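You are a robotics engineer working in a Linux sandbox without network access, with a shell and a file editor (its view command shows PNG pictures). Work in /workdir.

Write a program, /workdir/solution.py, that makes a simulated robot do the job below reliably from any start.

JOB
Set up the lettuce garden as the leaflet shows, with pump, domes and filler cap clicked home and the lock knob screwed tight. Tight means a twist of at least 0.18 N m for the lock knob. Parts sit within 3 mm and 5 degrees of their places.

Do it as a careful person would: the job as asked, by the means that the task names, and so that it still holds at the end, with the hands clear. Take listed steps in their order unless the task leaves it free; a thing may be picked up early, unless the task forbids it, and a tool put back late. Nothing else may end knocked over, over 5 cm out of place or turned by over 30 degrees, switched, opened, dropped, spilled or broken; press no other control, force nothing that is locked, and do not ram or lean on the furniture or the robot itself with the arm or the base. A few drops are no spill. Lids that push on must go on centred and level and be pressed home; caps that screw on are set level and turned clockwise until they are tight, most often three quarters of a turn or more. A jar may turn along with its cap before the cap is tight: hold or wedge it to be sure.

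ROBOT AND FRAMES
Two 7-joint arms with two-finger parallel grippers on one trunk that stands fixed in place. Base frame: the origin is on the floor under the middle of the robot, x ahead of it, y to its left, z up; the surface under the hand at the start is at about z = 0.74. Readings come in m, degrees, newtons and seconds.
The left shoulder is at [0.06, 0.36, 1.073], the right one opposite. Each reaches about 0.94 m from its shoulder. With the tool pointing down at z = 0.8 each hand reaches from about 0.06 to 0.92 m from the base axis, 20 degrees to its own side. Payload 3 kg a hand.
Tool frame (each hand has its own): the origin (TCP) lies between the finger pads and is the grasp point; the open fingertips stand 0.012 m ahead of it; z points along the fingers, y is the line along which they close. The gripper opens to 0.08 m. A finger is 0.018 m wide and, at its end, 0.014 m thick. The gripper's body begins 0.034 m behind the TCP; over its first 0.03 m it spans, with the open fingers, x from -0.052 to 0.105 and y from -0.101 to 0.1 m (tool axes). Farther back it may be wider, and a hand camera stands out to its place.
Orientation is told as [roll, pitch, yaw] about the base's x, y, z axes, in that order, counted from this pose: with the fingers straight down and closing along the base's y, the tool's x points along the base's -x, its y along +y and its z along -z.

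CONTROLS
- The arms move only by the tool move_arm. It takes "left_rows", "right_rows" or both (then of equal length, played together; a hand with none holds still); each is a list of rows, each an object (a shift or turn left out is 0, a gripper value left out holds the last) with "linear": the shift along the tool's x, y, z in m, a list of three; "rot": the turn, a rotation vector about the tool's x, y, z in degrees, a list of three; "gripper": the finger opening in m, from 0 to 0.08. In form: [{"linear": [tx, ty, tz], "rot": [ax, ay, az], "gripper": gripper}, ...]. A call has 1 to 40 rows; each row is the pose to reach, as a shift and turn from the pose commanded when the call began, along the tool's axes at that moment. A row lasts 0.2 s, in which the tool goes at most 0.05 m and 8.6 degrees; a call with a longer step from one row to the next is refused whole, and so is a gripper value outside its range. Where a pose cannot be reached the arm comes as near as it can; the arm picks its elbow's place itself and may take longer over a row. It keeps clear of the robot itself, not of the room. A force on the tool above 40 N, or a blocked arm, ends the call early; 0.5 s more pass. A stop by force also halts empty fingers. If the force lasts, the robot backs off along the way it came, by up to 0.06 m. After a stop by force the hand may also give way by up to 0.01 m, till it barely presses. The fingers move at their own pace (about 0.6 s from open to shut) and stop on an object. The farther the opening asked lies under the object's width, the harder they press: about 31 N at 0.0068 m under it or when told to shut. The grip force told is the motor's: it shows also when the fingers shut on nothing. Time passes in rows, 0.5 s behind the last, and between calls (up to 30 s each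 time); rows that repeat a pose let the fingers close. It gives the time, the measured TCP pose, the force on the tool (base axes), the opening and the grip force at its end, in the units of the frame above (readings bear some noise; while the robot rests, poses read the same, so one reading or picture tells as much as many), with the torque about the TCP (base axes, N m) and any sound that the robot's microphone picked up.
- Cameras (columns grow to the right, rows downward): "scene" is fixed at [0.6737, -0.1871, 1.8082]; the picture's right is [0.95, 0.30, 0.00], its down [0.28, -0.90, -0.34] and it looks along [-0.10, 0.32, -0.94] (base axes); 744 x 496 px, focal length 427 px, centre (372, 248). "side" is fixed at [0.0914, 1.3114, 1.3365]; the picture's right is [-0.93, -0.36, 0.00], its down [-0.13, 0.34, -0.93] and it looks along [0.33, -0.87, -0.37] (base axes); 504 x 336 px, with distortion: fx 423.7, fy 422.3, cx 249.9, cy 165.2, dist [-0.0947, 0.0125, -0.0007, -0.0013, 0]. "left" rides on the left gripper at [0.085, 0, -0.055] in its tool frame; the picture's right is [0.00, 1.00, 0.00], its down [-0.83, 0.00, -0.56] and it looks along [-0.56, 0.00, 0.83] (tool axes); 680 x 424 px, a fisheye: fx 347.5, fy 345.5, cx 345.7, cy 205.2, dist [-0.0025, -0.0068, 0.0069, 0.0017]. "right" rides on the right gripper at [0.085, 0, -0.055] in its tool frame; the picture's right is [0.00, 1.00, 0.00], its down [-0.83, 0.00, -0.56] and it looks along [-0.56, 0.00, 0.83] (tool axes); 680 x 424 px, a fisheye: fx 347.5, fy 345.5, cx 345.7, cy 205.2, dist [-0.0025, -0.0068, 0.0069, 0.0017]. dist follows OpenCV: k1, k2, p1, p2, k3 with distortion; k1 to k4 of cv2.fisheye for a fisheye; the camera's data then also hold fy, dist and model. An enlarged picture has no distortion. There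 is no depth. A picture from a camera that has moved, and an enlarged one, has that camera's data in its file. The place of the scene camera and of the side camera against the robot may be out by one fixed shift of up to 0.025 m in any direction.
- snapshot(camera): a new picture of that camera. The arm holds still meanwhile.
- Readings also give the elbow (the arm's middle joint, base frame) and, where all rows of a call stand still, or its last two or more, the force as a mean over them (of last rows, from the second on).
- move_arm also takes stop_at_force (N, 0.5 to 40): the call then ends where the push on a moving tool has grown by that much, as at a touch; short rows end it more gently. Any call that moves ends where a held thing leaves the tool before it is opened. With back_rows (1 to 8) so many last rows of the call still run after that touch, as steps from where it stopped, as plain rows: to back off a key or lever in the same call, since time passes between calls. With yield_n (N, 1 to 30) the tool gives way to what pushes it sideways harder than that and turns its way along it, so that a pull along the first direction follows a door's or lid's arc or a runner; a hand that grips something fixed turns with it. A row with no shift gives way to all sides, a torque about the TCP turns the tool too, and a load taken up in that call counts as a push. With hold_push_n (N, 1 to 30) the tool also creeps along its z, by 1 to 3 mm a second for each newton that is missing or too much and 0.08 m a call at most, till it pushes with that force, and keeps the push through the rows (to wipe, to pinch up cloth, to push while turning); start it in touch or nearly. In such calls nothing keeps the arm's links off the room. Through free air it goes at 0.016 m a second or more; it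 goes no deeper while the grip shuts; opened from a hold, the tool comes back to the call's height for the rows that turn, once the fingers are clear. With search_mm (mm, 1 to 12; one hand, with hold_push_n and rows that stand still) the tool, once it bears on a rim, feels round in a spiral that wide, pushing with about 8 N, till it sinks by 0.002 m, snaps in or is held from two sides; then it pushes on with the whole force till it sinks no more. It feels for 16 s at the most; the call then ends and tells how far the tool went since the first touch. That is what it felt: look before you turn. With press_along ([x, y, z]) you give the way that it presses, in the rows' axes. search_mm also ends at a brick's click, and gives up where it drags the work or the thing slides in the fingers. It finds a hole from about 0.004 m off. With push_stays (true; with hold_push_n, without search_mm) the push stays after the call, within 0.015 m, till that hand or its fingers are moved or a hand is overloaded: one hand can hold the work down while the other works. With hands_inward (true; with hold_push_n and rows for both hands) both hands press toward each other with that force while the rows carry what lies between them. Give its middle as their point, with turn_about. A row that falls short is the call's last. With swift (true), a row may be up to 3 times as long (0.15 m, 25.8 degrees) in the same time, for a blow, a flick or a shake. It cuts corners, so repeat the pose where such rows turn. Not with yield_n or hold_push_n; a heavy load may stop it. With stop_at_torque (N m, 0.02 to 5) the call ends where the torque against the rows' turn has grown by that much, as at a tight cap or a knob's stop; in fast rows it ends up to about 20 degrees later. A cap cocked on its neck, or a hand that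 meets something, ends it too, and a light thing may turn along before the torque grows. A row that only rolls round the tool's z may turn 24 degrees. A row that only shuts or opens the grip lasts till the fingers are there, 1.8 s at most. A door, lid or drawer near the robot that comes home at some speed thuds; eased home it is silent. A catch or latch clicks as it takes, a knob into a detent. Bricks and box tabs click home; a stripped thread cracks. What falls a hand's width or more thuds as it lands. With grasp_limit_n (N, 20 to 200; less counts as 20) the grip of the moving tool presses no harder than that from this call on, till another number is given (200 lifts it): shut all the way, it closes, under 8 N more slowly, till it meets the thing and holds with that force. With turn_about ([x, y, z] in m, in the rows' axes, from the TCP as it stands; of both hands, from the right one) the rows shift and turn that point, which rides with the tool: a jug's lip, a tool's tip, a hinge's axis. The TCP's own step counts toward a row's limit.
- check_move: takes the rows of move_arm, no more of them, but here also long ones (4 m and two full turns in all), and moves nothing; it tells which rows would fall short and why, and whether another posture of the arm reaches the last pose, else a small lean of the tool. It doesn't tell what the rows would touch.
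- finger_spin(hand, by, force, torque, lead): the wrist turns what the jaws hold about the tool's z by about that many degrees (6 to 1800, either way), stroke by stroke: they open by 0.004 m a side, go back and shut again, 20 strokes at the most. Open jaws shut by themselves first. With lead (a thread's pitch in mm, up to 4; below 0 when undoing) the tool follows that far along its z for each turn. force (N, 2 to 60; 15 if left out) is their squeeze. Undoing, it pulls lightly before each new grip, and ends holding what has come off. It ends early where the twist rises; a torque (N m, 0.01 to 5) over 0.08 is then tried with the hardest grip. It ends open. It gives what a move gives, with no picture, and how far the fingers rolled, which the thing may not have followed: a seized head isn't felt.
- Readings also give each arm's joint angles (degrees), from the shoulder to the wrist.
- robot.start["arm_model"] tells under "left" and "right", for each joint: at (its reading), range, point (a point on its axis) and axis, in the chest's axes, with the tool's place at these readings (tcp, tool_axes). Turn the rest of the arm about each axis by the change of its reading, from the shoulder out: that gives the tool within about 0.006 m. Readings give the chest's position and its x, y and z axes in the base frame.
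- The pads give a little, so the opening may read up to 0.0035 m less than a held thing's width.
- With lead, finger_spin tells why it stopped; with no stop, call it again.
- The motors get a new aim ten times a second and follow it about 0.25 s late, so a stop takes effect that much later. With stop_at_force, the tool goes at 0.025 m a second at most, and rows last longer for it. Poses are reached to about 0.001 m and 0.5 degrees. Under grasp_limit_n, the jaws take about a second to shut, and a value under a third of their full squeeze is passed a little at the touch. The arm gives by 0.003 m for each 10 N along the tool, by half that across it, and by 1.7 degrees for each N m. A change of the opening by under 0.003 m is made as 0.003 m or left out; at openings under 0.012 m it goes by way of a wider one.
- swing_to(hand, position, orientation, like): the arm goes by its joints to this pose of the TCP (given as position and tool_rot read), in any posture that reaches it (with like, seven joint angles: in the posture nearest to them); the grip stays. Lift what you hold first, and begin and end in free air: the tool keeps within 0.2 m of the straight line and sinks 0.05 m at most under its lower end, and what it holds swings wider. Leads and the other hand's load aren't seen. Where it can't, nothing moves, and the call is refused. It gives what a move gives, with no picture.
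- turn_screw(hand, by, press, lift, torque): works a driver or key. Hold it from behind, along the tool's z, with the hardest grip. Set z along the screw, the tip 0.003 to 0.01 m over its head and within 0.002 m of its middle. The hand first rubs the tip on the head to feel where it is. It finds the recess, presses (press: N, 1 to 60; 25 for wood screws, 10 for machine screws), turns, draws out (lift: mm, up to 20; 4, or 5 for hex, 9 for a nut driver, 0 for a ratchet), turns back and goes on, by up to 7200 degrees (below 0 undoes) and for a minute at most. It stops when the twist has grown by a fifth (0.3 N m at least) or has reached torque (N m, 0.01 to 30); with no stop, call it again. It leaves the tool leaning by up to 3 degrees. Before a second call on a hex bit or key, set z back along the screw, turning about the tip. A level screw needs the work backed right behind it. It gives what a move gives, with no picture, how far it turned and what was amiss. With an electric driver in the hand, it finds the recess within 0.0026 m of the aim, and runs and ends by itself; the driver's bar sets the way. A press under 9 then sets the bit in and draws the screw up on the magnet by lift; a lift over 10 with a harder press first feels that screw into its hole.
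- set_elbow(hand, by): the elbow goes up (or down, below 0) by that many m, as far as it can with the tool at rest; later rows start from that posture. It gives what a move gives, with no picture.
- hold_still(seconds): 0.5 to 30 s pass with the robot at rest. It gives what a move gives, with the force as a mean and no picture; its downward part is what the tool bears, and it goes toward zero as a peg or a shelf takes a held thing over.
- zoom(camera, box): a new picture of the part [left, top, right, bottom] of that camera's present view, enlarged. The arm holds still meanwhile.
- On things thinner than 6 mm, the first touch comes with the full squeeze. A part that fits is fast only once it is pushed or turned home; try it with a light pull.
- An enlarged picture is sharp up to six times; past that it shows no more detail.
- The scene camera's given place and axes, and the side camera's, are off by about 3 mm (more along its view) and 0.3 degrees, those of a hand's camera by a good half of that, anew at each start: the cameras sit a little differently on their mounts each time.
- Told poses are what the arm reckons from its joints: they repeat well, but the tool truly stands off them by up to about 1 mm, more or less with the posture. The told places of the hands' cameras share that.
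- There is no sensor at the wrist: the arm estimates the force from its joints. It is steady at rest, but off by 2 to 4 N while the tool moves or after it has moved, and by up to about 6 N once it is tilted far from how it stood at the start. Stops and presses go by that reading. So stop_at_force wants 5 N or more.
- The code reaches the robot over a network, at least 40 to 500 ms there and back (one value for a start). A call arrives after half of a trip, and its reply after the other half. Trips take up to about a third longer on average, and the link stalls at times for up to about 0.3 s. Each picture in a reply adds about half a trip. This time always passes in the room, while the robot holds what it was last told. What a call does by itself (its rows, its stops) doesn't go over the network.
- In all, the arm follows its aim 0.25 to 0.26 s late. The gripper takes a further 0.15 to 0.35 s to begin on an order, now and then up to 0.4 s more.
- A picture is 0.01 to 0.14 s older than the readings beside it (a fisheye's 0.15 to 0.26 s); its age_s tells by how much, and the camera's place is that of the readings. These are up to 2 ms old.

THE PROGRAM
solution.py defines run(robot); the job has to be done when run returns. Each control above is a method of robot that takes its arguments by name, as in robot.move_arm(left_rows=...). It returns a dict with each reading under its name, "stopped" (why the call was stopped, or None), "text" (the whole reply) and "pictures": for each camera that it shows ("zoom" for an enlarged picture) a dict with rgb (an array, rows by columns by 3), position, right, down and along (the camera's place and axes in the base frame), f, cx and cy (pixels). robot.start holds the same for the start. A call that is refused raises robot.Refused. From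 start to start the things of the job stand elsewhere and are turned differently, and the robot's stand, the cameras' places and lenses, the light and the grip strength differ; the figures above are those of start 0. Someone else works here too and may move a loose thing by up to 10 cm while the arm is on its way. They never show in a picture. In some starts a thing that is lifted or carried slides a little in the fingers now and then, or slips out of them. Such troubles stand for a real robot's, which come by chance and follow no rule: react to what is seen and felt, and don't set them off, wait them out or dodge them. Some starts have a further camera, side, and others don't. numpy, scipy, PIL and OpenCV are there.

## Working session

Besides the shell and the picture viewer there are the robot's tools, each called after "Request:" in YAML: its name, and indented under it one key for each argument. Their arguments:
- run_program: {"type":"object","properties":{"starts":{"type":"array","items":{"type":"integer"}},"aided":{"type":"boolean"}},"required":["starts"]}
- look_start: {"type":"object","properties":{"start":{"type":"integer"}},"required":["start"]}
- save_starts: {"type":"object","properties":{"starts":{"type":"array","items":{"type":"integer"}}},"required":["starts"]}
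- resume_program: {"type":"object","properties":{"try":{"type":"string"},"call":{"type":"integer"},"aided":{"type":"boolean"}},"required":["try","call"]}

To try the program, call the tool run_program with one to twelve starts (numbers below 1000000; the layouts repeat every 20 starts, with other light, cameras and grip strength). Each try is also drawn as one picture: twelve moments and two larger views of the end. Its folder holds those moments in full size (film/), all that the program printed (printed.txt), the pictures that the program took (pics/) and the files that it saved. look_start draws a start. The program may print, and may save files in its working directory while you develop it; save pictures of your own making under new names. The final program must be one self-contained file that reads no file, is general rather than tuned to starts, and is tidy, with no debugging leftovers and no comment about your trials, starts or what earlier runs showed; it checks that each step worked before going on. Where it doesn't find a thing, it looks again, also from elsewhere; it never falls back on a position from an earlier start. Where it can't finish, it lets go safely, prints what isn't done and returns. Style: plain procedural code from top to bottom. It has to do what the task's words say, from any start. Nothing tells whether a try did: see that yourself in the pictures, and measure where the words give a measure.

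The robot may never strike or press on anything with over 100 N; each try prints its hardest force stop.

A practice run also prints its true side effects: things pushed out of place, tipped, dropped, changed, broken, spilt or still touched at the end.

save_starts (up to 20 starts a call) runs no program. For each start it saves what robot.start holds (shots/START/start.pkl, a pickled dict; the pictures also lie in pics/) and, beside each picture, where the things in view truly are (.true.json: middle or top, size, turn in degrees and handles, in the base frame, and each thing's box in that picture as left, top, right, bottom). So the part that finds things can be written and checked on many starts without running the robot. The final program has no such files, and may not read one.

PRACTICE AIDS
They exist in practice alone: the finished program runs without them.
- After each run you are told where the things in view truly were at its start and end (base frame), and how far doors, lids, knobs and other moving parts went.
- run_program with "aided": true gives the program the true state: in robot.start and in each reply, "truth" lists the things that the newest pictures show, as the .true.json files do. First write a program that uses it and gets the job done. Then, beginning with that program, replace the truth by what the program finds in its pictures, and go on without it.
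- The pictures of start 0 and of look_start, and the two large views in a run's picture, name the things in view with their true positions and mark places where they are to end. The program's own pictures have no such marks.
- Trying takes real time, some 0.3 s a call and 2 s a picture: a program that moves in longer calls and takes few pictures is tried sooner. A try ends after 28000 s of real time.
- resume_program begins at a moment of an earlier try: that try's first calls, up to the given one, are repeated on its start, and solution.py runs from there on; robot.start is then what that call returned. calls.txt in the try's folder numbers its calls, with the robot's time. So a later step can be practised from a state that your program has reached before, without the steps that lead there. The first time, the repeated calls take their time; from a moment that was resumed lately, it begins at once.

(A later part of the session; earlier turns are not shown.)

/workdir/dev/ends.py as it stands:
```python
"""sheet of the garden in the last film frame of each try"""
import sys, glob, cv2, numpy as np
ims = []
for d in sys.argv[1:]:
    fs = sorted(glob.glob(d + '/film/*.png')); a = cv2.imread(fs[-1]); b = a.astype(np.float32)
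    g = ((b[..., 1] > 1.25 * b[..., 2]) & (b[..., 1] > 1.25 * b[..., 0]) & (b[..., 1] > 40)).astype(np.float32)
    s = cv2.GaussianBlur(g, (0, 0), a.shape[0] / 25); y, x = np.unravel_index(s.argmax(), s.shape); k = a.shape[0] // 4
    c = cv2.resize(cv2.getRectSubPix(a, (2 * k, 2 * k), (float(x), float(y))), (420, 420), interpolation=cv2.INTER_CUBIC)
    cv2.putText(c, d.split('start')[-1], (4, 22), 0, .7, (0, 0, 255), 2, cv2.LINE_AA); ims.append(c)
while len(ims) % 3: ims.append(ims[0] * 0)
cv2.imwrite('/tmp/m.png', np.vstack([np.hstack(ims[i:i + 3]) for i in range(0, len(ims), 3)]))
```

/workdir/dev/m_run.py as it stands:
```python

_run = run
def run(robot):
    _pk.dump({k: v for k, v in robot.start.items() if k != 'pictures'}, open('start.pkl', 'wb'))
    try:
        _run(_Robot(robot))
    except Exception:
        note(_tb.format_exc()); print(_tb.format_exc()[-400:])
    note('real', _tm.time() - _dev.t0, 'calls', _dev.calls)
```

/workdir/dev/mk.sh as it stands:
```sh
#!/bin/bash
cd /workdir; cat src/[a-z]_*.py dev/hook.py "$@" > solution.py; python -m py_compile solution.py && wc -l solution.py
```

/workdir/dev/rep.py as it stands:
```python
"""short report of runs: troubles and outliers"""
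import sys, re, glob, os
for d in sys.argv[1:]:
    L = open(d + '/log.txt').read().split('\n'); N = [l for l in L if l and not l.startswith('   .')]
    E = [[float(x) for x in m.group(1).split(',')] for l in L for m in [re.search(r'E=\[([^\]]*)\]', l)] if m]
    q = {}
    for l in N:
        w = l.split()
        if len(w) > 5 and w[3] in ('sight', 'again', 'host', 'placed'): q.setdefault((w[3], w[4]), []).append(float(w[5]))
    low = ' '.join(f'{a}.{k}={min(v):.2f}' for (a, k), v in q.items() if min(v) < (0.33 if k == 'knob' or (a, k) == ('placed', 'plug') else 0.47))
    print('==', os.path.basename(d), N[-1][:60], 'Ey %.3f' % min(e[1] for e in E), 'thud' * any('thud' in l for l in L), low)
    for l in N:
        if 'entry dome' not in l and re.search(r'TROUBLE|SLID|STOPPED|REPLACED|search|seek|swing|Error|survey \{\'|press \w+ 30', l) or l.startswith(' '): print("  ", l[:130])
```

View /tmp/m.png

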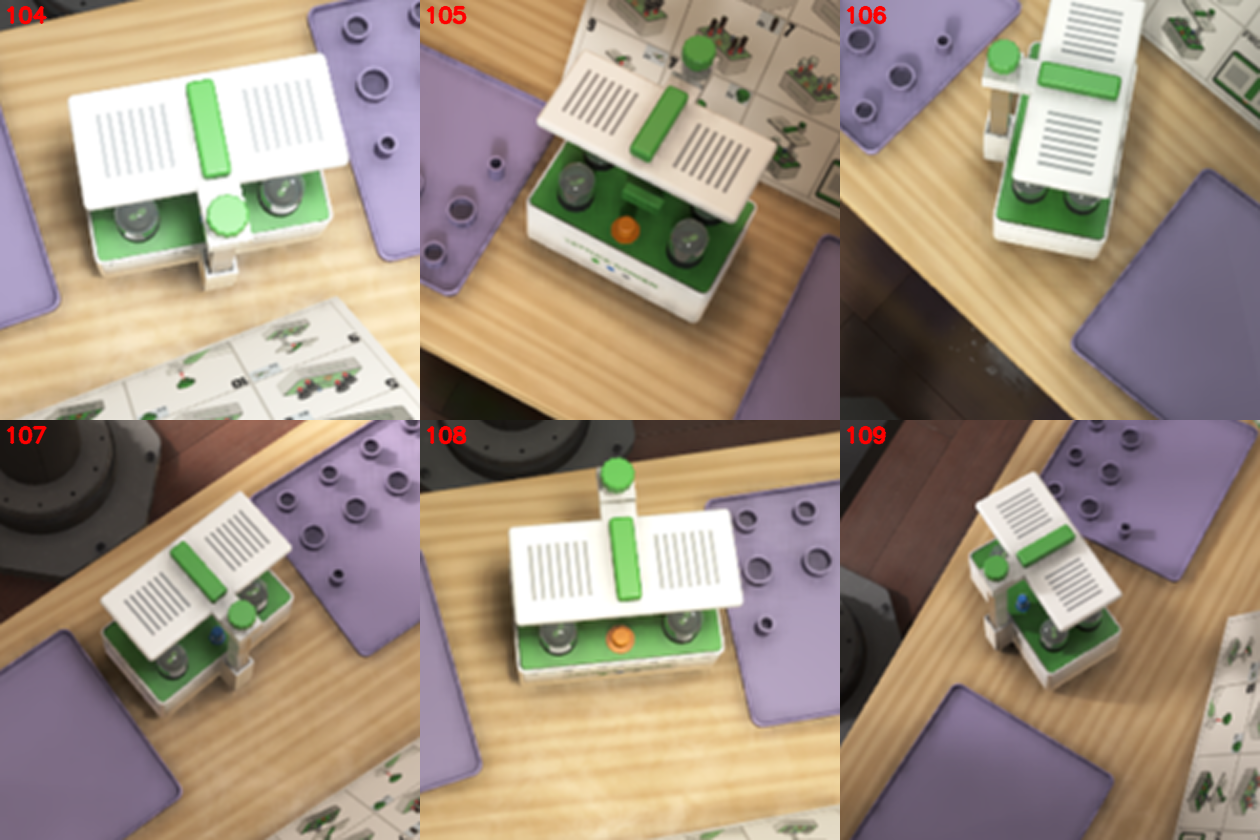

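Request:
run_program:
  starts: [110,111,112,113,114,115]

```text
start 110: the program ran to its end; ended at 1300 s after 689 calls; force stops 0; side effects: none; picture: runs/030_start110/film.png
truly, at the start (base frame, m): garden base middle [0.662, -0.021, 0.782], turned -95.0 degrees; grow deck middle [0.708, 0.306, 0.757], turned -88.0 degrees; water gauge middle [0.677, 0.165, 0.785], turned -88.0 degrees; grow basket middle [0.605, 0.374, 0.771], turned -88.0 degrees; seed plug middle [0.546, 0.372, 0.774], turned -88.0 degrees; grow basket middle [0.608, 0.306, 0.771], turned -88.0 degrees; seed plug middle [0.549, 0.304, 0.774], turned -88.0 degrees; grow basket middle [0.611, 0.238, 0.771], turned -88.0 degrees; seed plug middle [0.552, 0.236, 0.774], turned -88.0 degrees; grow basket middle [0.613, 0.171, 0.771], turned -88.0 degrees; seed plug middle [0.554, 0.168, 0.774], turned -88.0 degrees; lamp post middle [0.744, -0.417, 0.859], turned -92.0 degrees; lamp hood middle [0.702, -0.274, 0.757], turned -92.0 degrees; water pump middle [0.742, 0.168, 0.768], turned -88.0 degrees; grow dome middle [0.539, -0.092, 0.758], turned -154.0 degrees; grow dome middle [0.566, -0.258, 0.762], turned -92.0 degrees
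truly, at the end (base frame, m): garden base middle [0.663, -0.022, 0.782], turned -95.0 degrees; grow deck middle [0.65, -0.02, 0.832], turned -95.0 degrees; water gauge middle [0.687, -0.025, 0.811], turned -78.0 degrees; grow basket middle [0.63, 0.044, 0.812], turned -50.0 degrees; seed plug middle [0.63, 0.045, 0.819], turned -79.0 degrees; grow basket middle [0.684, 0.039, 0.812], turned -139.0 degrees; seed plug middle [0.684, 0.04, 0.819], turned -64.0 degrees; grow basket middle [0.618, -0.079, 0.812], turned -48.0 degrees; seed plug middle [0.618, -0.079, 0.819], turned -62.0 degrees; grow basket middle [0.672, -0.084, 0.812], turned -47.0 degrees; seed plug middle [0.671, -0.084, 0.819], turned -78.0 degrees; lamp post middle [0.722, -0.028, 0.881], turned -95.0 degrees; lamp hood middle [0.67, -0.024, 0.978], turned -96.0 degrees; water pump middle [0.649, -0.021, 0.77], turned -95.0 degrees; grow dome middle [0.672, -0.084, 0.855], turned 171.0 degrees; grow dome middle [0.618, -0.079, 0.855], turned -96.0 degrees
At the pump: the pump is not where it was.
The lettuce garden is set up.

start 111: the program ran to its end; ended at 1281 s after 657 calls; force stops 1, the hardest at 40 N; side effects: none; picture: runs/030_start111/film.png
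truly, at the start (base frame, m): garden base middle [0.513, 0.084, 0.782], turned -83.0 degrees; grow deck middle [0.565, 0.404, 0.757], turned -87.0 degrees; water gauge middle [0.535, 0.262, 0.785], turned -87.0 degrees; grow basket middle [0.461, 0.471, 0.771], turned -87.0 degrees; seed plug middle [0.402, 0.468, 0.774], turned -87.0 degrees; grow basket middle [0.464, 0.403, 0.771], turned -87.0 degrees; seed plug middle [0.406, 0.4, 0.774], turned -87.0 degrees; grow basket middle [0.468, 0.335, 0.771], turned -87.0 degrees; seed plug middle [0.409, 0.332, 0.774], turned -87.0 degrees; grow basket middle [0.471, 0.267, 0.771], turned -87.0 degrees; seed plug middle [0.412, 0.264, 0.774], turned -87.0 degrees; lamp post middle [0.588, -0.311, 0.859], turned -91.0 degrees; lamp hood middle [0.543, -0.168, 0.757], turned -91.0 degrees; water pump middle [0.6, 0.265, 0.768], turned -87.0 degrees; grow dome middle [0.359, 0.032, 0.758], turned 107.0 degrees; grow dome middle [0.407, -0.154, 0.762], turned -91.0 degrees
truly, at the end (base frame, m): garden base middle [0.514, 0.083, 0.782], turned -83.0 degrees; grow deck middle [0.501, 0.081, 0.832], turned -83.0 degrees; water gauge middle [0.537, 0.085, 0.811], turned -96.0 degrees; grow basket middle [0.483, 0.016, 0.812], turned -81.0 degrees; seed plug middle [0.483, 0.016, 0.819], turned -80.0 degrees; grow basket middle [0.522, 0.146, 0.812], turned -125.0 degrees; seed plug middle [0.522, 0.145, 0.819], turned -65.0 degrees; grow basket middle [0.468, 0.139, 0.812], turned -146.0 degrees; seed plug middle [0.468, 0.139, 0.819], turned -69.0 degrees; grow basket middle [0.536, 0.022, 0.812], turned -24.0 degrees; seed plug middle [0.536, 0.023, 0.819], turned -81.0 degrees; lamp post middle [0.573, 0.09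, 0.881], turned -83.0 degrees; lamp hood middle [0.521, 0.085, 0.978], turned -84.0 degrees; water pump middle [0.501, 0.082, 0.77], turned -83.0 degrees; grow dome middle [0.468, 0.139, 0.855], turned 113.0 degrees; grow dome middle [0.536, 0.022, 0.855], turned -85.0 degrees
The lettuce garden is set up.

start 112: the program ran to its end; ended at 1430 s after 680 calls; force stops 0; side effects: none; picture: runs/030_start112/film.png
truly, at the start (base frame, m): garden base middle [0.695, 0.098, 0.782], turned -80.0 degrees; grow deck middle [0.712, 0.415, 0.757], turned -90.0 degrees; water gauge middle [0.675, 0.275, 0.785], turned -90.0 degrees; grow basket middle [0.612, 0.487, 0.771], turned -90.0 degrees; seed plug middle [0.553, 0.487, 0.774], turned -90.0 degrees; grow basket middle [0.612, 0.419, 0.771], turned -90.0 degrees; seed plug middle [0.553, 0.419, 0.774], turned -90.0 degrees; grow basket middle [0.612, 0.351, 0.771], turned -90.0 degrees; seed plug middle [0.553, 0.351, 0.774], turned -90.0 degrees; grow basket middle [0.612, 0.283, 0.771], turned -90.0 degrees; seed plug middle [0.553, 0.283, 0.774], turned -90.0 degrees; lamp post middle [0.751, -0.29, 0.859], turned -88.0 degrees; lamp hood middle [0.699, -0.149, 0.757], turned -88.0 degrees; water pump middle [0.74, 0.275, 0.768], turned -90.0 degrees; grow dome middle [0.5, -0.075, 0.758], turned 160.0 degrees; grow dome middle [0.563, -0.142, 0.762], turned -88.0 degrees
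truly, at the end (base frame, m): garden base middle [0.697, 0.097, 0.782], turned -80.0 degrees; grow deck middle [0.684, 0.094, 0.832], turned -80.0 degrees; water gauge middle [0.72, 0.101, 0.811], turned -95.0 degrees; grow basket middle [0.723, 0.038, 0.812], turned -80.0 degrees; seed plug middle [0.722, 0.038, 0.819], turned -77.0 degrees; grow basket middle [0.669, 0.029, 0.812], turned -127.0 degrees; seed plug middle [0.669, 0.03, 0.819], turned -74.0 degrees; grow basket middle [0.647, 0.15, 0.812], turned -140.0 degrees; seed plug middle [0.647, 0.15, 0.819], turned -63.0 degrees; grow basket middle [0.7, 0.161, 0.812], turned -50.0 degrees; seed plug middle [0.699, 0.161, 0.819], turned -98.0 degrees; lamp post middle [0.755, 0.108, 0.881], turned -80.0 degrees; lamp hood middle [0.703, 0.099, 0.978], turned -80.0 degrees; water pump middle [0.683, 0.095, 0.77], turned -80.0 degrees; grow dome middle [0.647, 0.15, 0.855], turned 156.0 degrees; grow dome middle [0.7, 0.161, 0.855], turned -34.0 degrees
The lettuce garden is set up.

start 113: the program ran to its end; ended at 1436 s after 684 calls; force stops 0; side effects: none; picture: runs/030_start113/film.png
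truly, at the start (base frame, m): garden base middle [0.57, 0.023, 0.782], turned 3.0 degrees; grow deck middle [0.613, 0.307, 0.757], turned -91.0 degrees; water gauge middle [0.575, 0.168, 0.785], turned -91.0 degrees; grow basket middle [0.514, 0.38, 0.771], turned -91.0 degrees; seed plug middle [0.455, 0.381, 0.774], turned -91.0 degrees; grow basket middle [0.513, 0.312, 0.771], turned -91.0 degrees; seed plug middle [0.454, 0.313, 0.774], turned -91.0 degrees; grow basket middle [0.513, 0.244, 0.771], turned -91.0 degrees; seed plug middle [0.454, 0.245, 0.774], turned -91.0 degrees; grow basket middle [0.512, 0.176, 0.771], turned -91.0 degrees; seed plug middle [0.453, 0.177, 0.774], turned -91.0 degrees; lamp post middle [0.663, -0.425, 0.859], turned -93.0 degrees; lamp hood middle [0.625, -0.281, 0.757], turned -93.0 degrees; water pump middle [0.64, 0.167, 0.768], turned -91.0 degrees; grow dome middle [0.604, -0.114, 0.758], turned -65.0 degrees; grow dome middle [0.49, -0.261, 0.762], turned -93.0 degrees
truly, at the end (base frame, m): garden base middle [0.572, 0.024, 0.782], turned 3.0 degrees; grow deck middle [0.573, 0.011, 0.832], turned 3.0 degrees; water gauge middle [0.572, 0.047, 0.811], turned -88.0 degrees; grow basket middle [0.512, -0.02, 0.812], turned -131.0 degrees; seed plug middle [0.513, -0.02, 0.819], turned -117.0 degrees; grow basket middle [0.511, 0.035, 0.812], turned -43.0 degrees; seed plug middle [0.51, 0.035, 0.819], turned -118.0 degrees; grow basket middle [0.636, -0.013, 0.812], turned -133.0 degrees; seed plug middle [0.636, -0.013, 0.819], turned -118.0 degrees; grow basket middle [0.633, 0.042, 0.812], turned -132.0 degrees; seed plug middle [0.633, 0.043, 0.819], turned -88.0 degrees; lamp post middle [0.569, 0.083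, 0.881], turned -87.0 degrees; lamp hood middle [0.572, 0.031, 0.978], turned 3.0 degrees; water pump middle [0.573, 0.01, 0.77], turned -176.0 degrees; grow dome middle [0.633, 0.042, 0.855], turned -61.0 degrees; grow dome middle [0.636, -0.013, 0.855], turned -120.0 degrees
At the pump: the pump is not where it was.
The lettuce garden is set up.

start 114: the program ran to its end; ended at 1217 s after 703 calls; force stops 0; side effects: none; picture: runs/030_start114/film.png
truly, at the start (base frame, m): garden base middle [0.707, 0.101, 0.782], turned -99.0 degrees; grow deck middle [0.762, 0.415, 0.757], turned -90.0 degrees; water gauge middle [0.725, 0.275, 0.785], turned -90.0 degrees; grow basket middle [0.662, 0.487, 0.771], turned -90.0 degrees; seed plug middle [0.603, 0.487, 0.774], turned -90.0 degrees; grow basket middle [0.662, 0.419, 0.771], turned -90.0 degrees; seed plug middle [0.603, 0.419, 0.774], turned -90.0 degrees; grow basket middle [0.662, 0.351, 0.771], turned -90.0 degrees; seed plug middle [0.603, 0.351, 0.774], turned -90.0 degrees; grow basket middle [0.662, 0.283, 0.771], turned -90.0 degrees; seed plug middle [0.603, 0.283, 0.774], turned -90.0 degrees; lamp post middle [0.84, -0.329, 0.859], turned -80.0 degrees; lamp hood middle [0.769, -0.197, 0.757], turned -80.0 degrees; water pump middle [0.79, 0.275, 0.768], turned -90.0 degrees; grow dome middle [0.561, -0.025, 0.758], turned 46.0 degrees; grow dome middle [0.633, -0.209, 0.762], turned -80.0 degrees
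truly, at the end (base frame, m): garden base middle [0.709, 0.1, 0.782], turned -99.0 degrees; grow deck middle [0.696, 0.102, 0.832], turned -99.0 degrees; water gauge middle [0.732, 0.096, 0.811], turned -84.0 degrees; grow basket middle [0.659, 0.044, 0.812], turned -85.0 degrees; seed plug middle [0.715, 0.037, 0.819], turned -82.0 degrees; grow basket middle [0.733, 0.159, 0.812], turned -115.0 degrees; seed plug middle [0.659, 0.043, 0.819], turned -114.0 degrees; grow basket middle [0.679, 0.167, 0.812], turned -81.0 degrees; seed plug middle [0.68, 0.167, 0.819], turned -69.0 degrees; grow basket middle [0.714, 0.037, 0.812], turned -54.0 degrees; seed plug middle [0.732, 0.158, 0.819], turned -81.0 degrees; lamp post middle [0.767, 0.091, 0.881], turned -99.0 degrees; lamp hood middle [0.716, 0.099, 0.978], turned -100.0 degrees; water pump middle [0.695, 0.103, 0.77], turned -99.0 degrees; grow dome middle [0.679, 0.167, 0.855], turned 37.0 degrees; grow dome middle [0.733, 0.159, 0.855], turned -45.0 degrees
The lettuce garden is set up.

start 115: the program ran to its end; ended at 1288 s after 664 calls; force stops 0; side effects: none; picture: runs/030_start115/film.png
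truly, at the start (base frame, m): garden base middle [0.56, 0.038, 0.782], turned 91.0 degrees; grow deck middle [0.652, 0.353, 0.757], turned -88.0 degrees; water gauge middle [0.621, 0.212, 0.785], turned -88.0 degrees; grow basket middle [0.55, 0.421, 0.771], turned -88.0 degrees; seed plug middle [0.491, 0.419, 0.774], turned -88.0 degrees; grow basket middle [0.552, 0.353, 0.771], turned -88.0 degrees; seed plug middle [0.493, 0.351, 0.774], turned -88.0 degrees; grow basket middle [0.555, 0.285, 0.771], turned -88.0 degrees; seed plug middle [0.496, 0.283, 0.774], turned -88.0 degrees; grow basket middle [0.558, 0.217, 0.771], turned -88.0 degrees; seed plug middle [0.499, 0.215, 0.774], turned -88.0 degrees; lamp post middle [0.696, -0.352, 0.859], turned -83.0 degrees; lamp hood middle [0.632, -0.217, 0.757], turned -83.0 degrees; water pump middle [0.686, 0.215, 0.768], turned -88.0 degrees; grow dome middle [0.68, -0.034, 0.758], turned 123.0 degrees; grow dome middle [0.495, -0.223, 0.762], turned -83.0 degrees
truly, at the end (base frame, m): garden base middle [0.56, 0.04, 0.782], turned 91.0 degrees; grow deck middle [0.573, 0.04, 0.832], turned 91.0 degrees; water gauge middle [0.538, 0.04, 0.811], turned -87.0 degrees; grow basket middle [0.547, -0.021, 0.812], turned -88.0 degrees; seed plug middle [0.548, -0.021, 0.819], turned -88.0 degrees; grow basket middle [0.601, -0.022, 0.812], turned -42.0 degrees; seed plug middle [0.601, -0.021, 0.819], turned -58.0 degrees; grow basket middle [0.6, 0.103, 0.812], turned -132.0 degrees; seed plug middle [0.6, 0.103, 0.819], turned -117.0 degrees; grow basket middle [0.545, 0.101, 0.812], turned 34.0 degrees; seed plug middle [0.545, 0.101, 0.819], turned -73.0 degrees; lamp post middle [0.501, 0.039, 0.881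], turned -89.0 degrees; lamp hood middle [0.553, 0.04, 0.978], turned 90.0 degrees; water pump middle [0.574, 0.04, 0.77], turned -89.0 degrees; grow dome middle [0.545, 0.101, 0.855], turned 123.0 degrees; grow dome middle [0.6, 0.103, 0.855], turned -81.0 degrees
The lettuce garden is set up.
```

```bash
cd /workdir; python dev/ends.py runs/030*; for d in runs/030*; do echo $d $(grep -c finger_spin $d/calls.txt); done
```

```text
runs/030_start110 4
runs/030_start111 4
runs/030_start112 4
runs/030_start113 4
runs/030_start114 4
runs/030_start115 4
```

View /tmp/m.png

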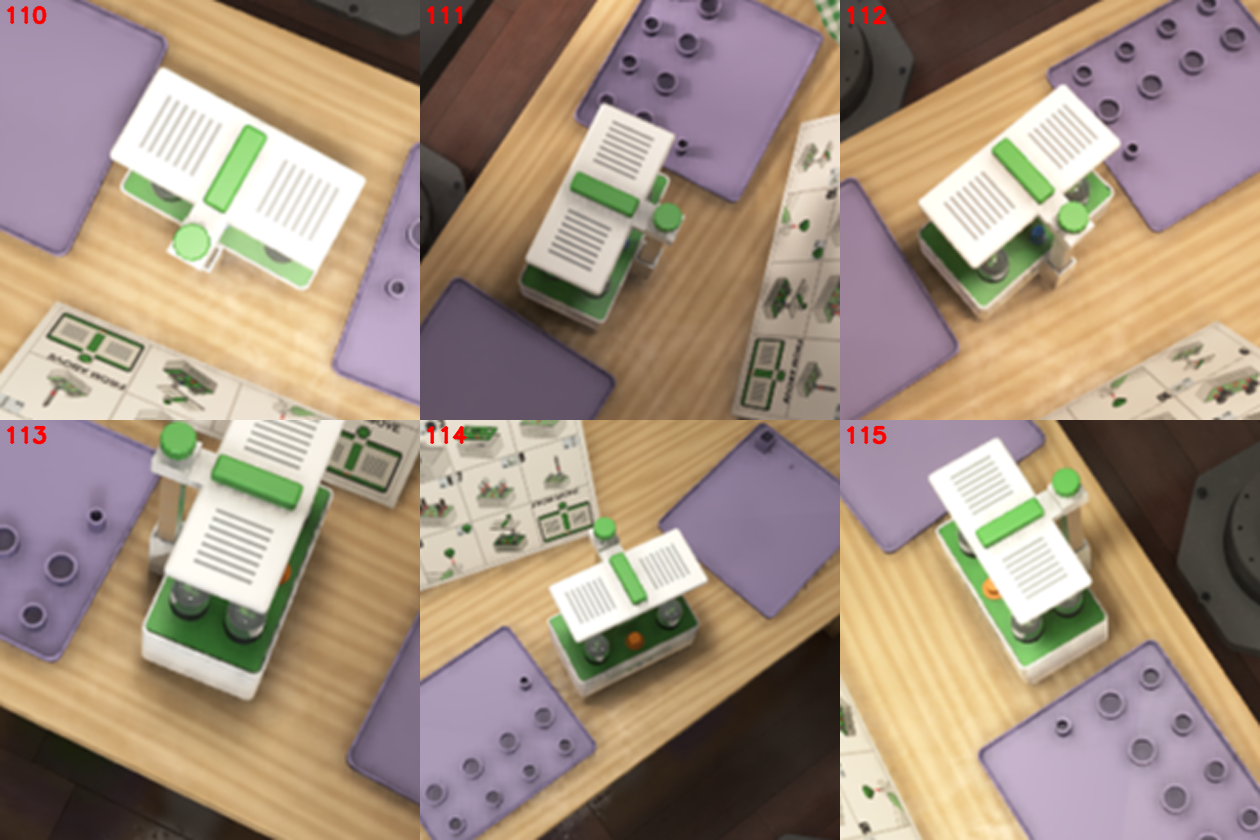

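```bash
cd /workdir; cp solution.py dev/final_029.py; cat > /tmp/z.py <<'E'
import glob, cv2, numpy as np
rows=[]
for d in ('029_start106','030_start110','030_start113'):
    fs=sorted(glob.glob(f'runs/{d}/pics/*_zoom.png'))
    r=[]
    for k in (1,2,20,21,22,23):
        im=cv2.resize(cv2.imread(fs[k]),(260,260),interpolation=cv2.INTER_AREA); cv2.putText(im,f'{d[-3:]} #{k+1}',(4,20),0,.6,(0,0,255),2); r.append(im)
    rows.append(np.hstack(r))
cv2.imwrite('/tmp/m.png',np.vstack(rows))
E
python /tmp/z.py; grep -vE 'move_arm$|hold_still$|zoom$|swing_to$|finger_spin$' runs/030_start111/calls.txt | head; dev/mk.sh dev/m_run.py
```

```text
1531 solution.py
```

View /tmp/m.png

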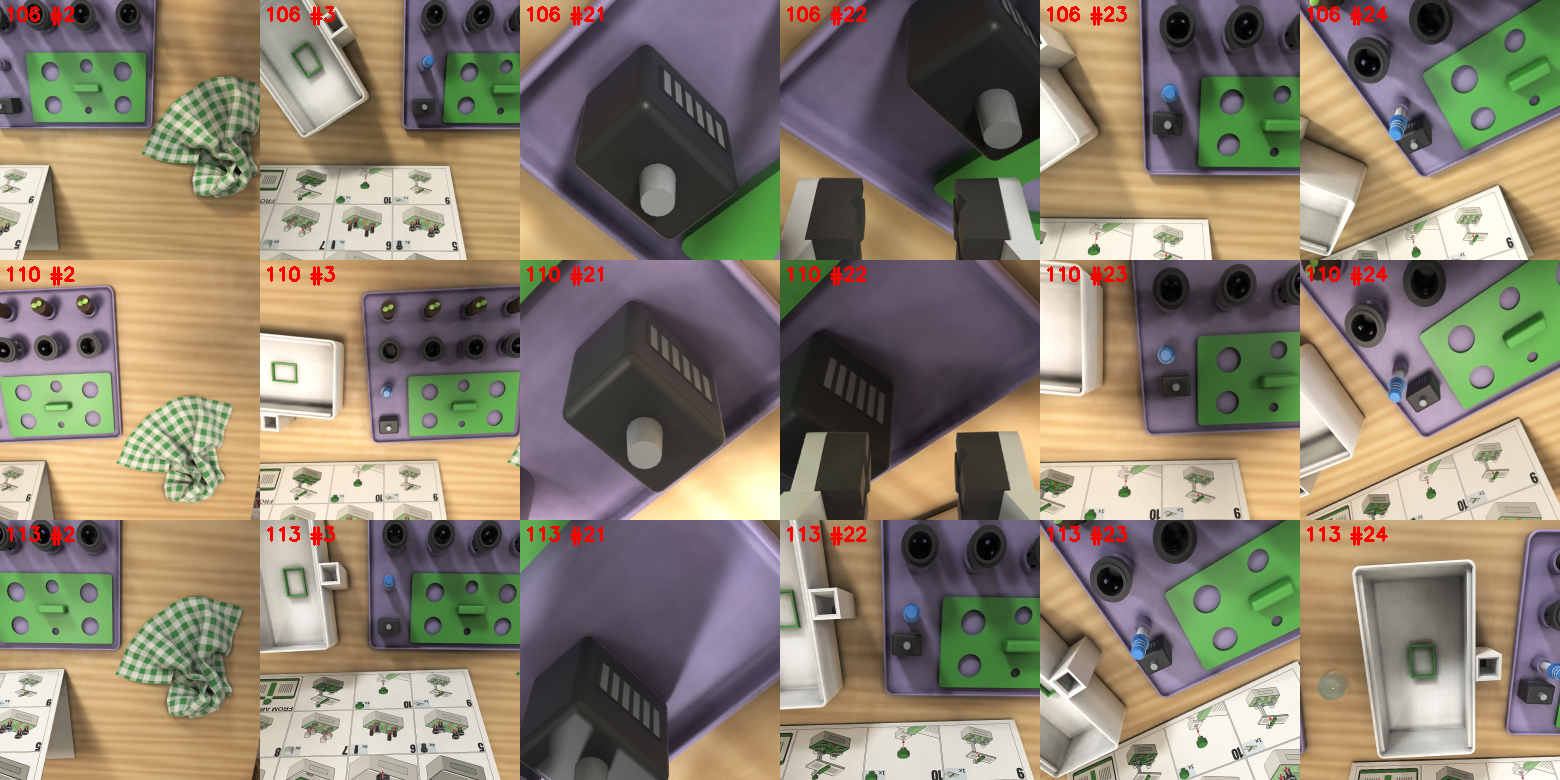

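Request:
run_program:
  starts: [111]
  aided: true

```text
start 111: the program ran to its end; ended at 1301 s after 657 calls; force stops 0; side effects: none; picture: runs/031_start111/film.png
truly, at the start (base frame, m): garden base middle [0.513, 0.084, 0.782], turned -83.0 degrees; grow deck middle [0.565, 0.404, 0.757], turned -87.0 degrees; water gauge middle [0.535, 0.262, 0.785], turned -87.0 degrees; grow basket middle [0.461, 0.471, 0.771], turned -87.0 degrees; seed plug middle [0.402, 0.468, 0.774], turned -87.0 degrees; grow basket middle [0.464, 0.403, 0.771], turned -87.0 degrees; seed plug middle [0.406, 0.4, 0.774], turned -87.0 degrees; grow basket middle [0.468, 0.335, 0.771], turned -87.0 degrees; seed plug middle [0.409, 0.332, 0.774], turned -87.0 degrees; grow basket middle [0.471, 0.267, 0.771], turned -87.0 degrees; seed plug middle [0.412, 0.264, 0.774], turned -87.0 degrees; lamp post middle [0.588, -0.311, 0.859], turned -91.0 degrees; lamp hood middle [0.543, -0.168, 0.757], turned -91.0 degrees; water pump middle [0.6, 0.265, 0.768], turned -87.0 degrees; grow dome middle [0.359, 0.032, 0.758], turned 107.0 degrees; grow dome middle [0.407, -0.154, 0.762], turned -91.0 degrees
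truly, at the end (base frame, m): garden base middle [0.514, 0.083, 0.782], turned -84.0 degrees; grow deck middle [0.501, 0.081, 0.832], turned -84.0 degrees; water gauge middle [0.537, 0.085, 0.811], turned -96.0 degrees; grow basket middle [0.482, 0.017, 0.812], turned -81.0 degrees; seed plug middle [0.482, 0.016, 0.819], turned -63.0 degrees; grow basket middle [0.522, 0.146, 0.812], turned -123.0 degrees; seed plug middle [0.522, 0.146, 0.819], turned -62.0 degrees; grow basket middle [0.468, 0.139, 0.812], turned -124.0 degrees; seed plug middle [0.467, 0.139, 0.819], turned -66.0 degrees; grow basket middle [0.535, 0.024, 0.812], turned -36.0 degrees; seed plug middle [0.536, 0.024, 0.819], turned -81.0 degrees; lamp post middle [0.573, 0.09, 0.881], turned -84.0 degrees; lamp hood middle [0.521, 0.084, 0.978], turned -84.0 degrees; water pump middle [0.5, 0.082, 0.77], turned -83.0 degrees; grow dome middle [0.468, 0.139, 0.855], turned 114.0 degrees; grow dome middle [0.535, 0.024, 0.855], turned -86.0 degrees
The lettuce garden is set up.
```

```bash
cd /workdir; cp dev/final_029.py solution.py; python dev/rep.py runs/031*; grep -E '^   \.' runs/031_start111/log.txt | grep -v 'STOP=None' | grep -vE 'twist|as much as was asked' | cut -c1-420; python - <<'E'
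import re,glob,collections
m=collections.defaultdict(list)
for f in glob.glob('/workdir/runs/02[68]*/log.txt')+glob.glob('/workdir/runs/031*/log.txt'):
    for l in open(f):
        x=re.search(r"'hold_push_n': (\d+).* F=\[([^\]]*)\]",l)
        if x: m[int(x.group(1))].append(sum(float(a)**2 for a in x.group(2).split(','))**.5)
for k in sorted(m): print(k,len(m[k]),round(max(m[k]),1))
E
```

```text
== 031_start111 #657 v138 c85 real 928 calls 657 Ey -0.401  
5 13 6.9
6 65 8.0
8 28 12.3
10 13 11.2
20 52 22.7
22 13 25.1
25 13 27.8
```

```bash
cd /workdir && md5sum solution.py dev/final_029.py && wc -l solution.py && grep -n "open(\|pickle\|truth\|np.load\|imwrite\|note(" solution.py | head; ls runs | tail -8
```

```text
9a960b3c7ae119b45aa21adebd7e5029  solution.py
9a960b3c7ae119b45aa21adebd7e5029  dev/final_029.py
1458 solution.py
029_start109
030_start110
030_start111
030_start112
030_start113
030_start114
030_start115
031_start111
```

Request:
run_program:
  starts: [116,117,118,119]

```text
start 116: the program ran to its end; ended at 1151 s after 672 calls; force stops 0; side effects: none; picture: runs/032_start116/film.png
truly, at the start (base frame, m): garden base middle [0.621, -0.044, 0.782], turned -14.0 degrees; grow deck middle [0.667, 0.257, 0.757], turned -89.0 degrees; water gauge middle [0.633, 0.116, 0.785], turned -89.0 degrees; grow basket middle [0.565, 0.326, 0.771], turned -89.0 degrees; seed plug middle [0.506, 0.325, 0.774], turned -89.0 degrees; grow basket middle [0.567, 0.258, 0.771], turned -89.0 degrees; seed plug middle [0.508, 0.257, 0.774], turned -89.0 degrees; grow basket middle [0.568, 0.19, 0.771], turned -89.0 degrees; seed plug middle [0.509, 0.189, 0.774], turned -89.0 degrees; grow basket middle [0.57, 0.122, 0.771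], turned -89.0 degrees; seed plug middle [0.511, 0.121, 0.774], turned -89.0 degrees; lamp post middle [0.695, -0.455, 0.859], turned -90.0 degrees; lamp hood middle [0.649, -0.313, 0.757], turned -90.0 degrees; water pump middle [0.698, 0.117, 0.768], turned -89.0 degrees; grow dome middle [0.453, -0.22, 0.758], turned 54.0 degrees; grow dome middle [0.512, -0.301, 0.762], turned -90.0 degrees
truly, at the end (base frame, m): garden base middle [0.621, -0.043, 0.782], turned -15.0 degrees; grow deck middle [0.618, -0.057, 0.832], turned -15.0 degrees; water gauge middle [0.628, -0.023, 0.811], turned -43.0 degrees; grow basket middle [0.552, -0.069, 0.812], turned -105.0 degrees; seed plug middle [0.552, -0.068, 0.819], turned -86.0 degrees; grow basket middle [0.564, -0.015, 0.812], turned -59.0 degrees; seed plug middle [0.564, -0.014, 0.819], turned -118.0 degrees; grow basket middle [0.672, -0.098, 0.812], turned -77.0 degrees; seed plug middle [0.673, -0.099, 0.819], turned -119.0 degrees; grow basket middle [0.685, -0.048, 0.812], turned -147.0 degrees; seed plug middle [0.685, -0.047, 0.819], turned -88.0 degrees; lamp post middle [0.636, 0.014, 0.881], turned -105.0 degrees; lamp hood middle [0.623, -0.037, 0.978], turned -15.0 degrees; water pump middle [0.617, -0.057, 0.77], turned -13.0 degrees; grow dome middle [0.685, -0.048, 0.855], turned 69.0 degrees; grow dome middle [0.552, -0.069, 0.855], turned -74.0 degrees
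At the dome: the dome is not where it was.
The lettuce garden is set up.

start 117: the program ran to its end; ended at 1256 s after 657 calls; force stops 0; side effects: none; picture: runs/032_start117/film.png
truly, at the start (base frame, m): garden base middle [0.484, 0.002, 0.782], turned -76.0 degrees; grow deck middle [0.612, 0.315, 0.757], turned -90.0 degrees; water gauge middle [0.575, 0.175, 0.785], turned -90.0 degrees; grow basket middle [0.512, 0.387, 0.771], turned -90.0 degrees; seed plug middle [0.453, 0.387, 0.774], turned -90.0 degrees; grow basket middle [0.512, 0.319, 0.771], turned -90.0 degrees; seed plug middle [0.453, 0.319, 0.774], turned -90.0 degrees; grow basket middle [0.512, 0.251, 0.771], turned -90.0 degrees; seed plug middle [0.453, 0.251, 0.774], turned -90.0 degrees; grow basket middle [0.512, 0.183, 0.771], turned -90.0 degrees; seed plug middle [0.453, 0.183, 0.774], turned -90.0 degrees; lamp post middle [0.657, -0.448, 0.859], turned -91.0 degrees; lamp hood middle [0.612, -0.306, 0.757], turned -91.0 degrees; water pump middle [0.64, 0.175, 0.768], turned -90.0 degrees; grow dome middle [0.646, -0.103, 0.758], turned -85.0 degrees; grow dome middle [0.476, -0.293, 0.762], turned -91.0 degrees
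truly, at the end (base frame, m): garden base middle [0.484, 0.002, 0.782], turned -76.0 degrees; grow deck middle [0.471, -0.002, 0.832], turned -76.0 degrees; water gauge middle [0.507, 0.007, 0.811], turned -91.0 degrees; grow basket middle [0.43, 0.052, 0.812], turned -121.0 degrees; seed plug middle [0.43, 0.052, 0.819], turned -61.0 degrees; grow basket middle [0.482, 0.064, 0.812], turned -121.0 degrees; seed plug middle [0.482, 0.064, 0.819], turned -91.0 degrees; grow basket middle [0.461, -0.069, 0.812], turned -121.0 degrees; seed plug middle [0.461, -0.069, 0.819], turned -120.0 degrees; grow basket middle [0.513, -0.055, 0.812], turned -106.0 degrees; seed plug middle [0.513, -0.055, 0.819], turned -45.0 degrees; lamp post middle [0.541, 0.016, 0.881], turned -76.0 degrees; lamp hood middle [0.49, 0.003, 0.978], turned -76.0 degrees; water pump middle [0.47, -0.002, 0.77], turned -76.0 degrees; grow dome middle [0.513, -0.055, 0.855], turned -100.0 degrees; grow dome middle [0.482, 0.064, 0.855], turned -91.0 degrees
The lettuce garden is set up.

start 118: the program ran to its end; ended at 1262 s after 683 calls; force stops 0; side effects: none; picture: runs/032_start118/film.png
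truly, at the start (base frame, m): garden base middle [0.566, 0.137, 0.782], turned 103.0 degrees; grow deck middle [0.602, 0.453, 0.757], turned -89.0 degrees; water gauge middle [0.566, 0.312, 0.785], turned -89.0 degrees; grow basket middle [0.501, 0.524, 0.771], turned -89.0 degrees; seed plug middle [0.442, 0.523, 0.774], turned -89.0 degrees; grow basket middle [0.502, 0.456, 0.771], turned -89.0 degrees; seed plug middle [0.443, 0.455, 0.774], turned -89.0 degrees; grow basket middle [0.502, 0.388, 0.771], turned -89.0 degrees; seed plug middle [0.443, 0.387, 0.774], turned -89.0 degrees; grow basket middle [0.503, 0.32, 0.771], turned -89.0 degrees; seed plug middle [0.444, 0.319, 0.774], turned -89.0 degrees; lamp post middle [0.651, -0.268, 0.859], turned -90.0 degrees; lamp hood middle [0.605, -0.126, 0.757], turned -90.0 degrees; water pump middle [0.631, 0.313, 0.768], turned -89.0 degrees; grow dome middle [0.422, 0.052, 0.758], turned -86.0 degrees; grow dome middle [0.469, -0.113, 0.762], turned -90.0 degrees
truly, at the end (base frame, m): garden base middle [0.564, 0.138, 0.782], turned 103.0 degrees; grow deck middle [0.578, 0.141, 0.832], turned 103.0 degrees; water gauge middle [0.544, 0.132, 0.811], turned -91.0 degrees; grow basket middle [0.538, 0.194, 0.812], turned -91.0 degrees; seed plug middle [0.538, 0.194, 0.819], turned -91.0 degrees; grow basket middle [0.591, 0.208, 0.812], turned -120.0 degrees; seed plug middle [0.591, 0.208, 0.819], turned -62.0 degrees; grow basket middle [0.62, 0.086, 0.812], turned -120.0 degrees; seed plug middle [0.62, 0.086, 0.819], turned -60.0 degrees; grow basket middle [0.567, 0.075, 0.812], turned -47.0 degrees; seed plug middle [0.567, 0.075, 0.819], turned -91.0 degrees; lamp post middle [0.507, 0.124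, 0.881], turned -77.0 degrees; lamp hood middle [0.558, 0.136, 0.978], turned 103.0 degrees; water pump middle [0.578, 0.141, 0.77], turned -76.0 degrees; grow dome middle [0.62, 0.086, 0.855], turned -88.0 degrees; grow dome middle [0.591, 0.208, 0.855], turned -87.0 degrees
At the dome: the dome is not where it was.
The lettuce garden is set up.

start 119: the program ran to its end; ended at 1226 s after 656 calls; force stops 0; side effects: none; picture: runs/032_start119/film.png
truly, at the start (base frame, m): garden base middle [0.703, -0.005, 0.782], turned 27.0 degrees; grow deck middle [0.762, 0.315, 0.757], turned -90.0 degrees; water gauge middle [0.725, 0.175, 0.785], turned -90.0 degrees; grow basket middle [0.662, 0.387, 0.771], turned -90.0 degrees; seed plug middle [0.603, 0.387, 0.774], turned -90.0 degrees; grow basket middle [0.662, 0.319, 0.771], turned -90.0 degrees; seed plug middle [0.603, 0.319, 0.774], turned -90.0 degrees; grow basket middle [0.662, 0.251, 0.771], turned -90.0 degrees; seed plug middle [0.603, 0.251, 0.774], turned -90.0 degrees; grow basket middle [0.662, 0.183, 0.771], turned -90.0 degrees; seed plug middle [0.603, 0.183, 0.774], turned -90.0 degrees; lamp post middle [0.801, -0.421, 0.859], turned -86.0 degrees; lamp hood middle [0.744, -0.283, 0.757], turned -86.0 degrees; water pump middle [0.79, 0.175, 0.768], turned -90.0 degrees; grow dome middle [0.602, -0.216, 0.762], turned -86.0 degrees; grow dome middle [0.607, -0.281, 0.762], turned -86.0 degrees
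truly, at the end (base frame, m): garden base middle [0.703, -0.005, 0.782], turned 27.0 degrees; grow deck middle [0.711, -0.017, 0.832], turned 27.0 degrees; water gauge middle [0.694, 0.014, 0.811], turned -123.0 degrees; grow basket middle [0.668, -0.071, 0.812], turned -106.0 degrees; seed plug middle [0.668, -0.071, 0.819], turned -62.0 degrees; grow basket middle [0.644, -0.022, 0.812], turned -108.0 degrees; seed plug middle [0.644, -0.023, 0.819], turned -63.0 degrees; grow basket middle [0.779, -0.013, 0.812], turned -168.0 degrees; seed plug middle [0.779, -0.012, 0.819], turned -107.0 degrees; grow basket middle [0.754, 0.035, 0.812], turned -123.0 degrees; seed plug middle [0.754, 0.034, 0.819], turned -94.0 degrees; lamp post middle [0.676, 0.048, 0.881], turned -63.0 degrees; lamp hood middle [0.7, 0.001, 0.978], turned 27.0 degrees; water pump middle [0.71, -0.017, 0.77], turned -152.0 degrees; grow dome middle [0.754, 0.035, 0.855], turned -117.0 degrees; grow dome middle [0.779, -0.013, 0.855], turned -55.0 degrees
The lettuce garden is set up.
```

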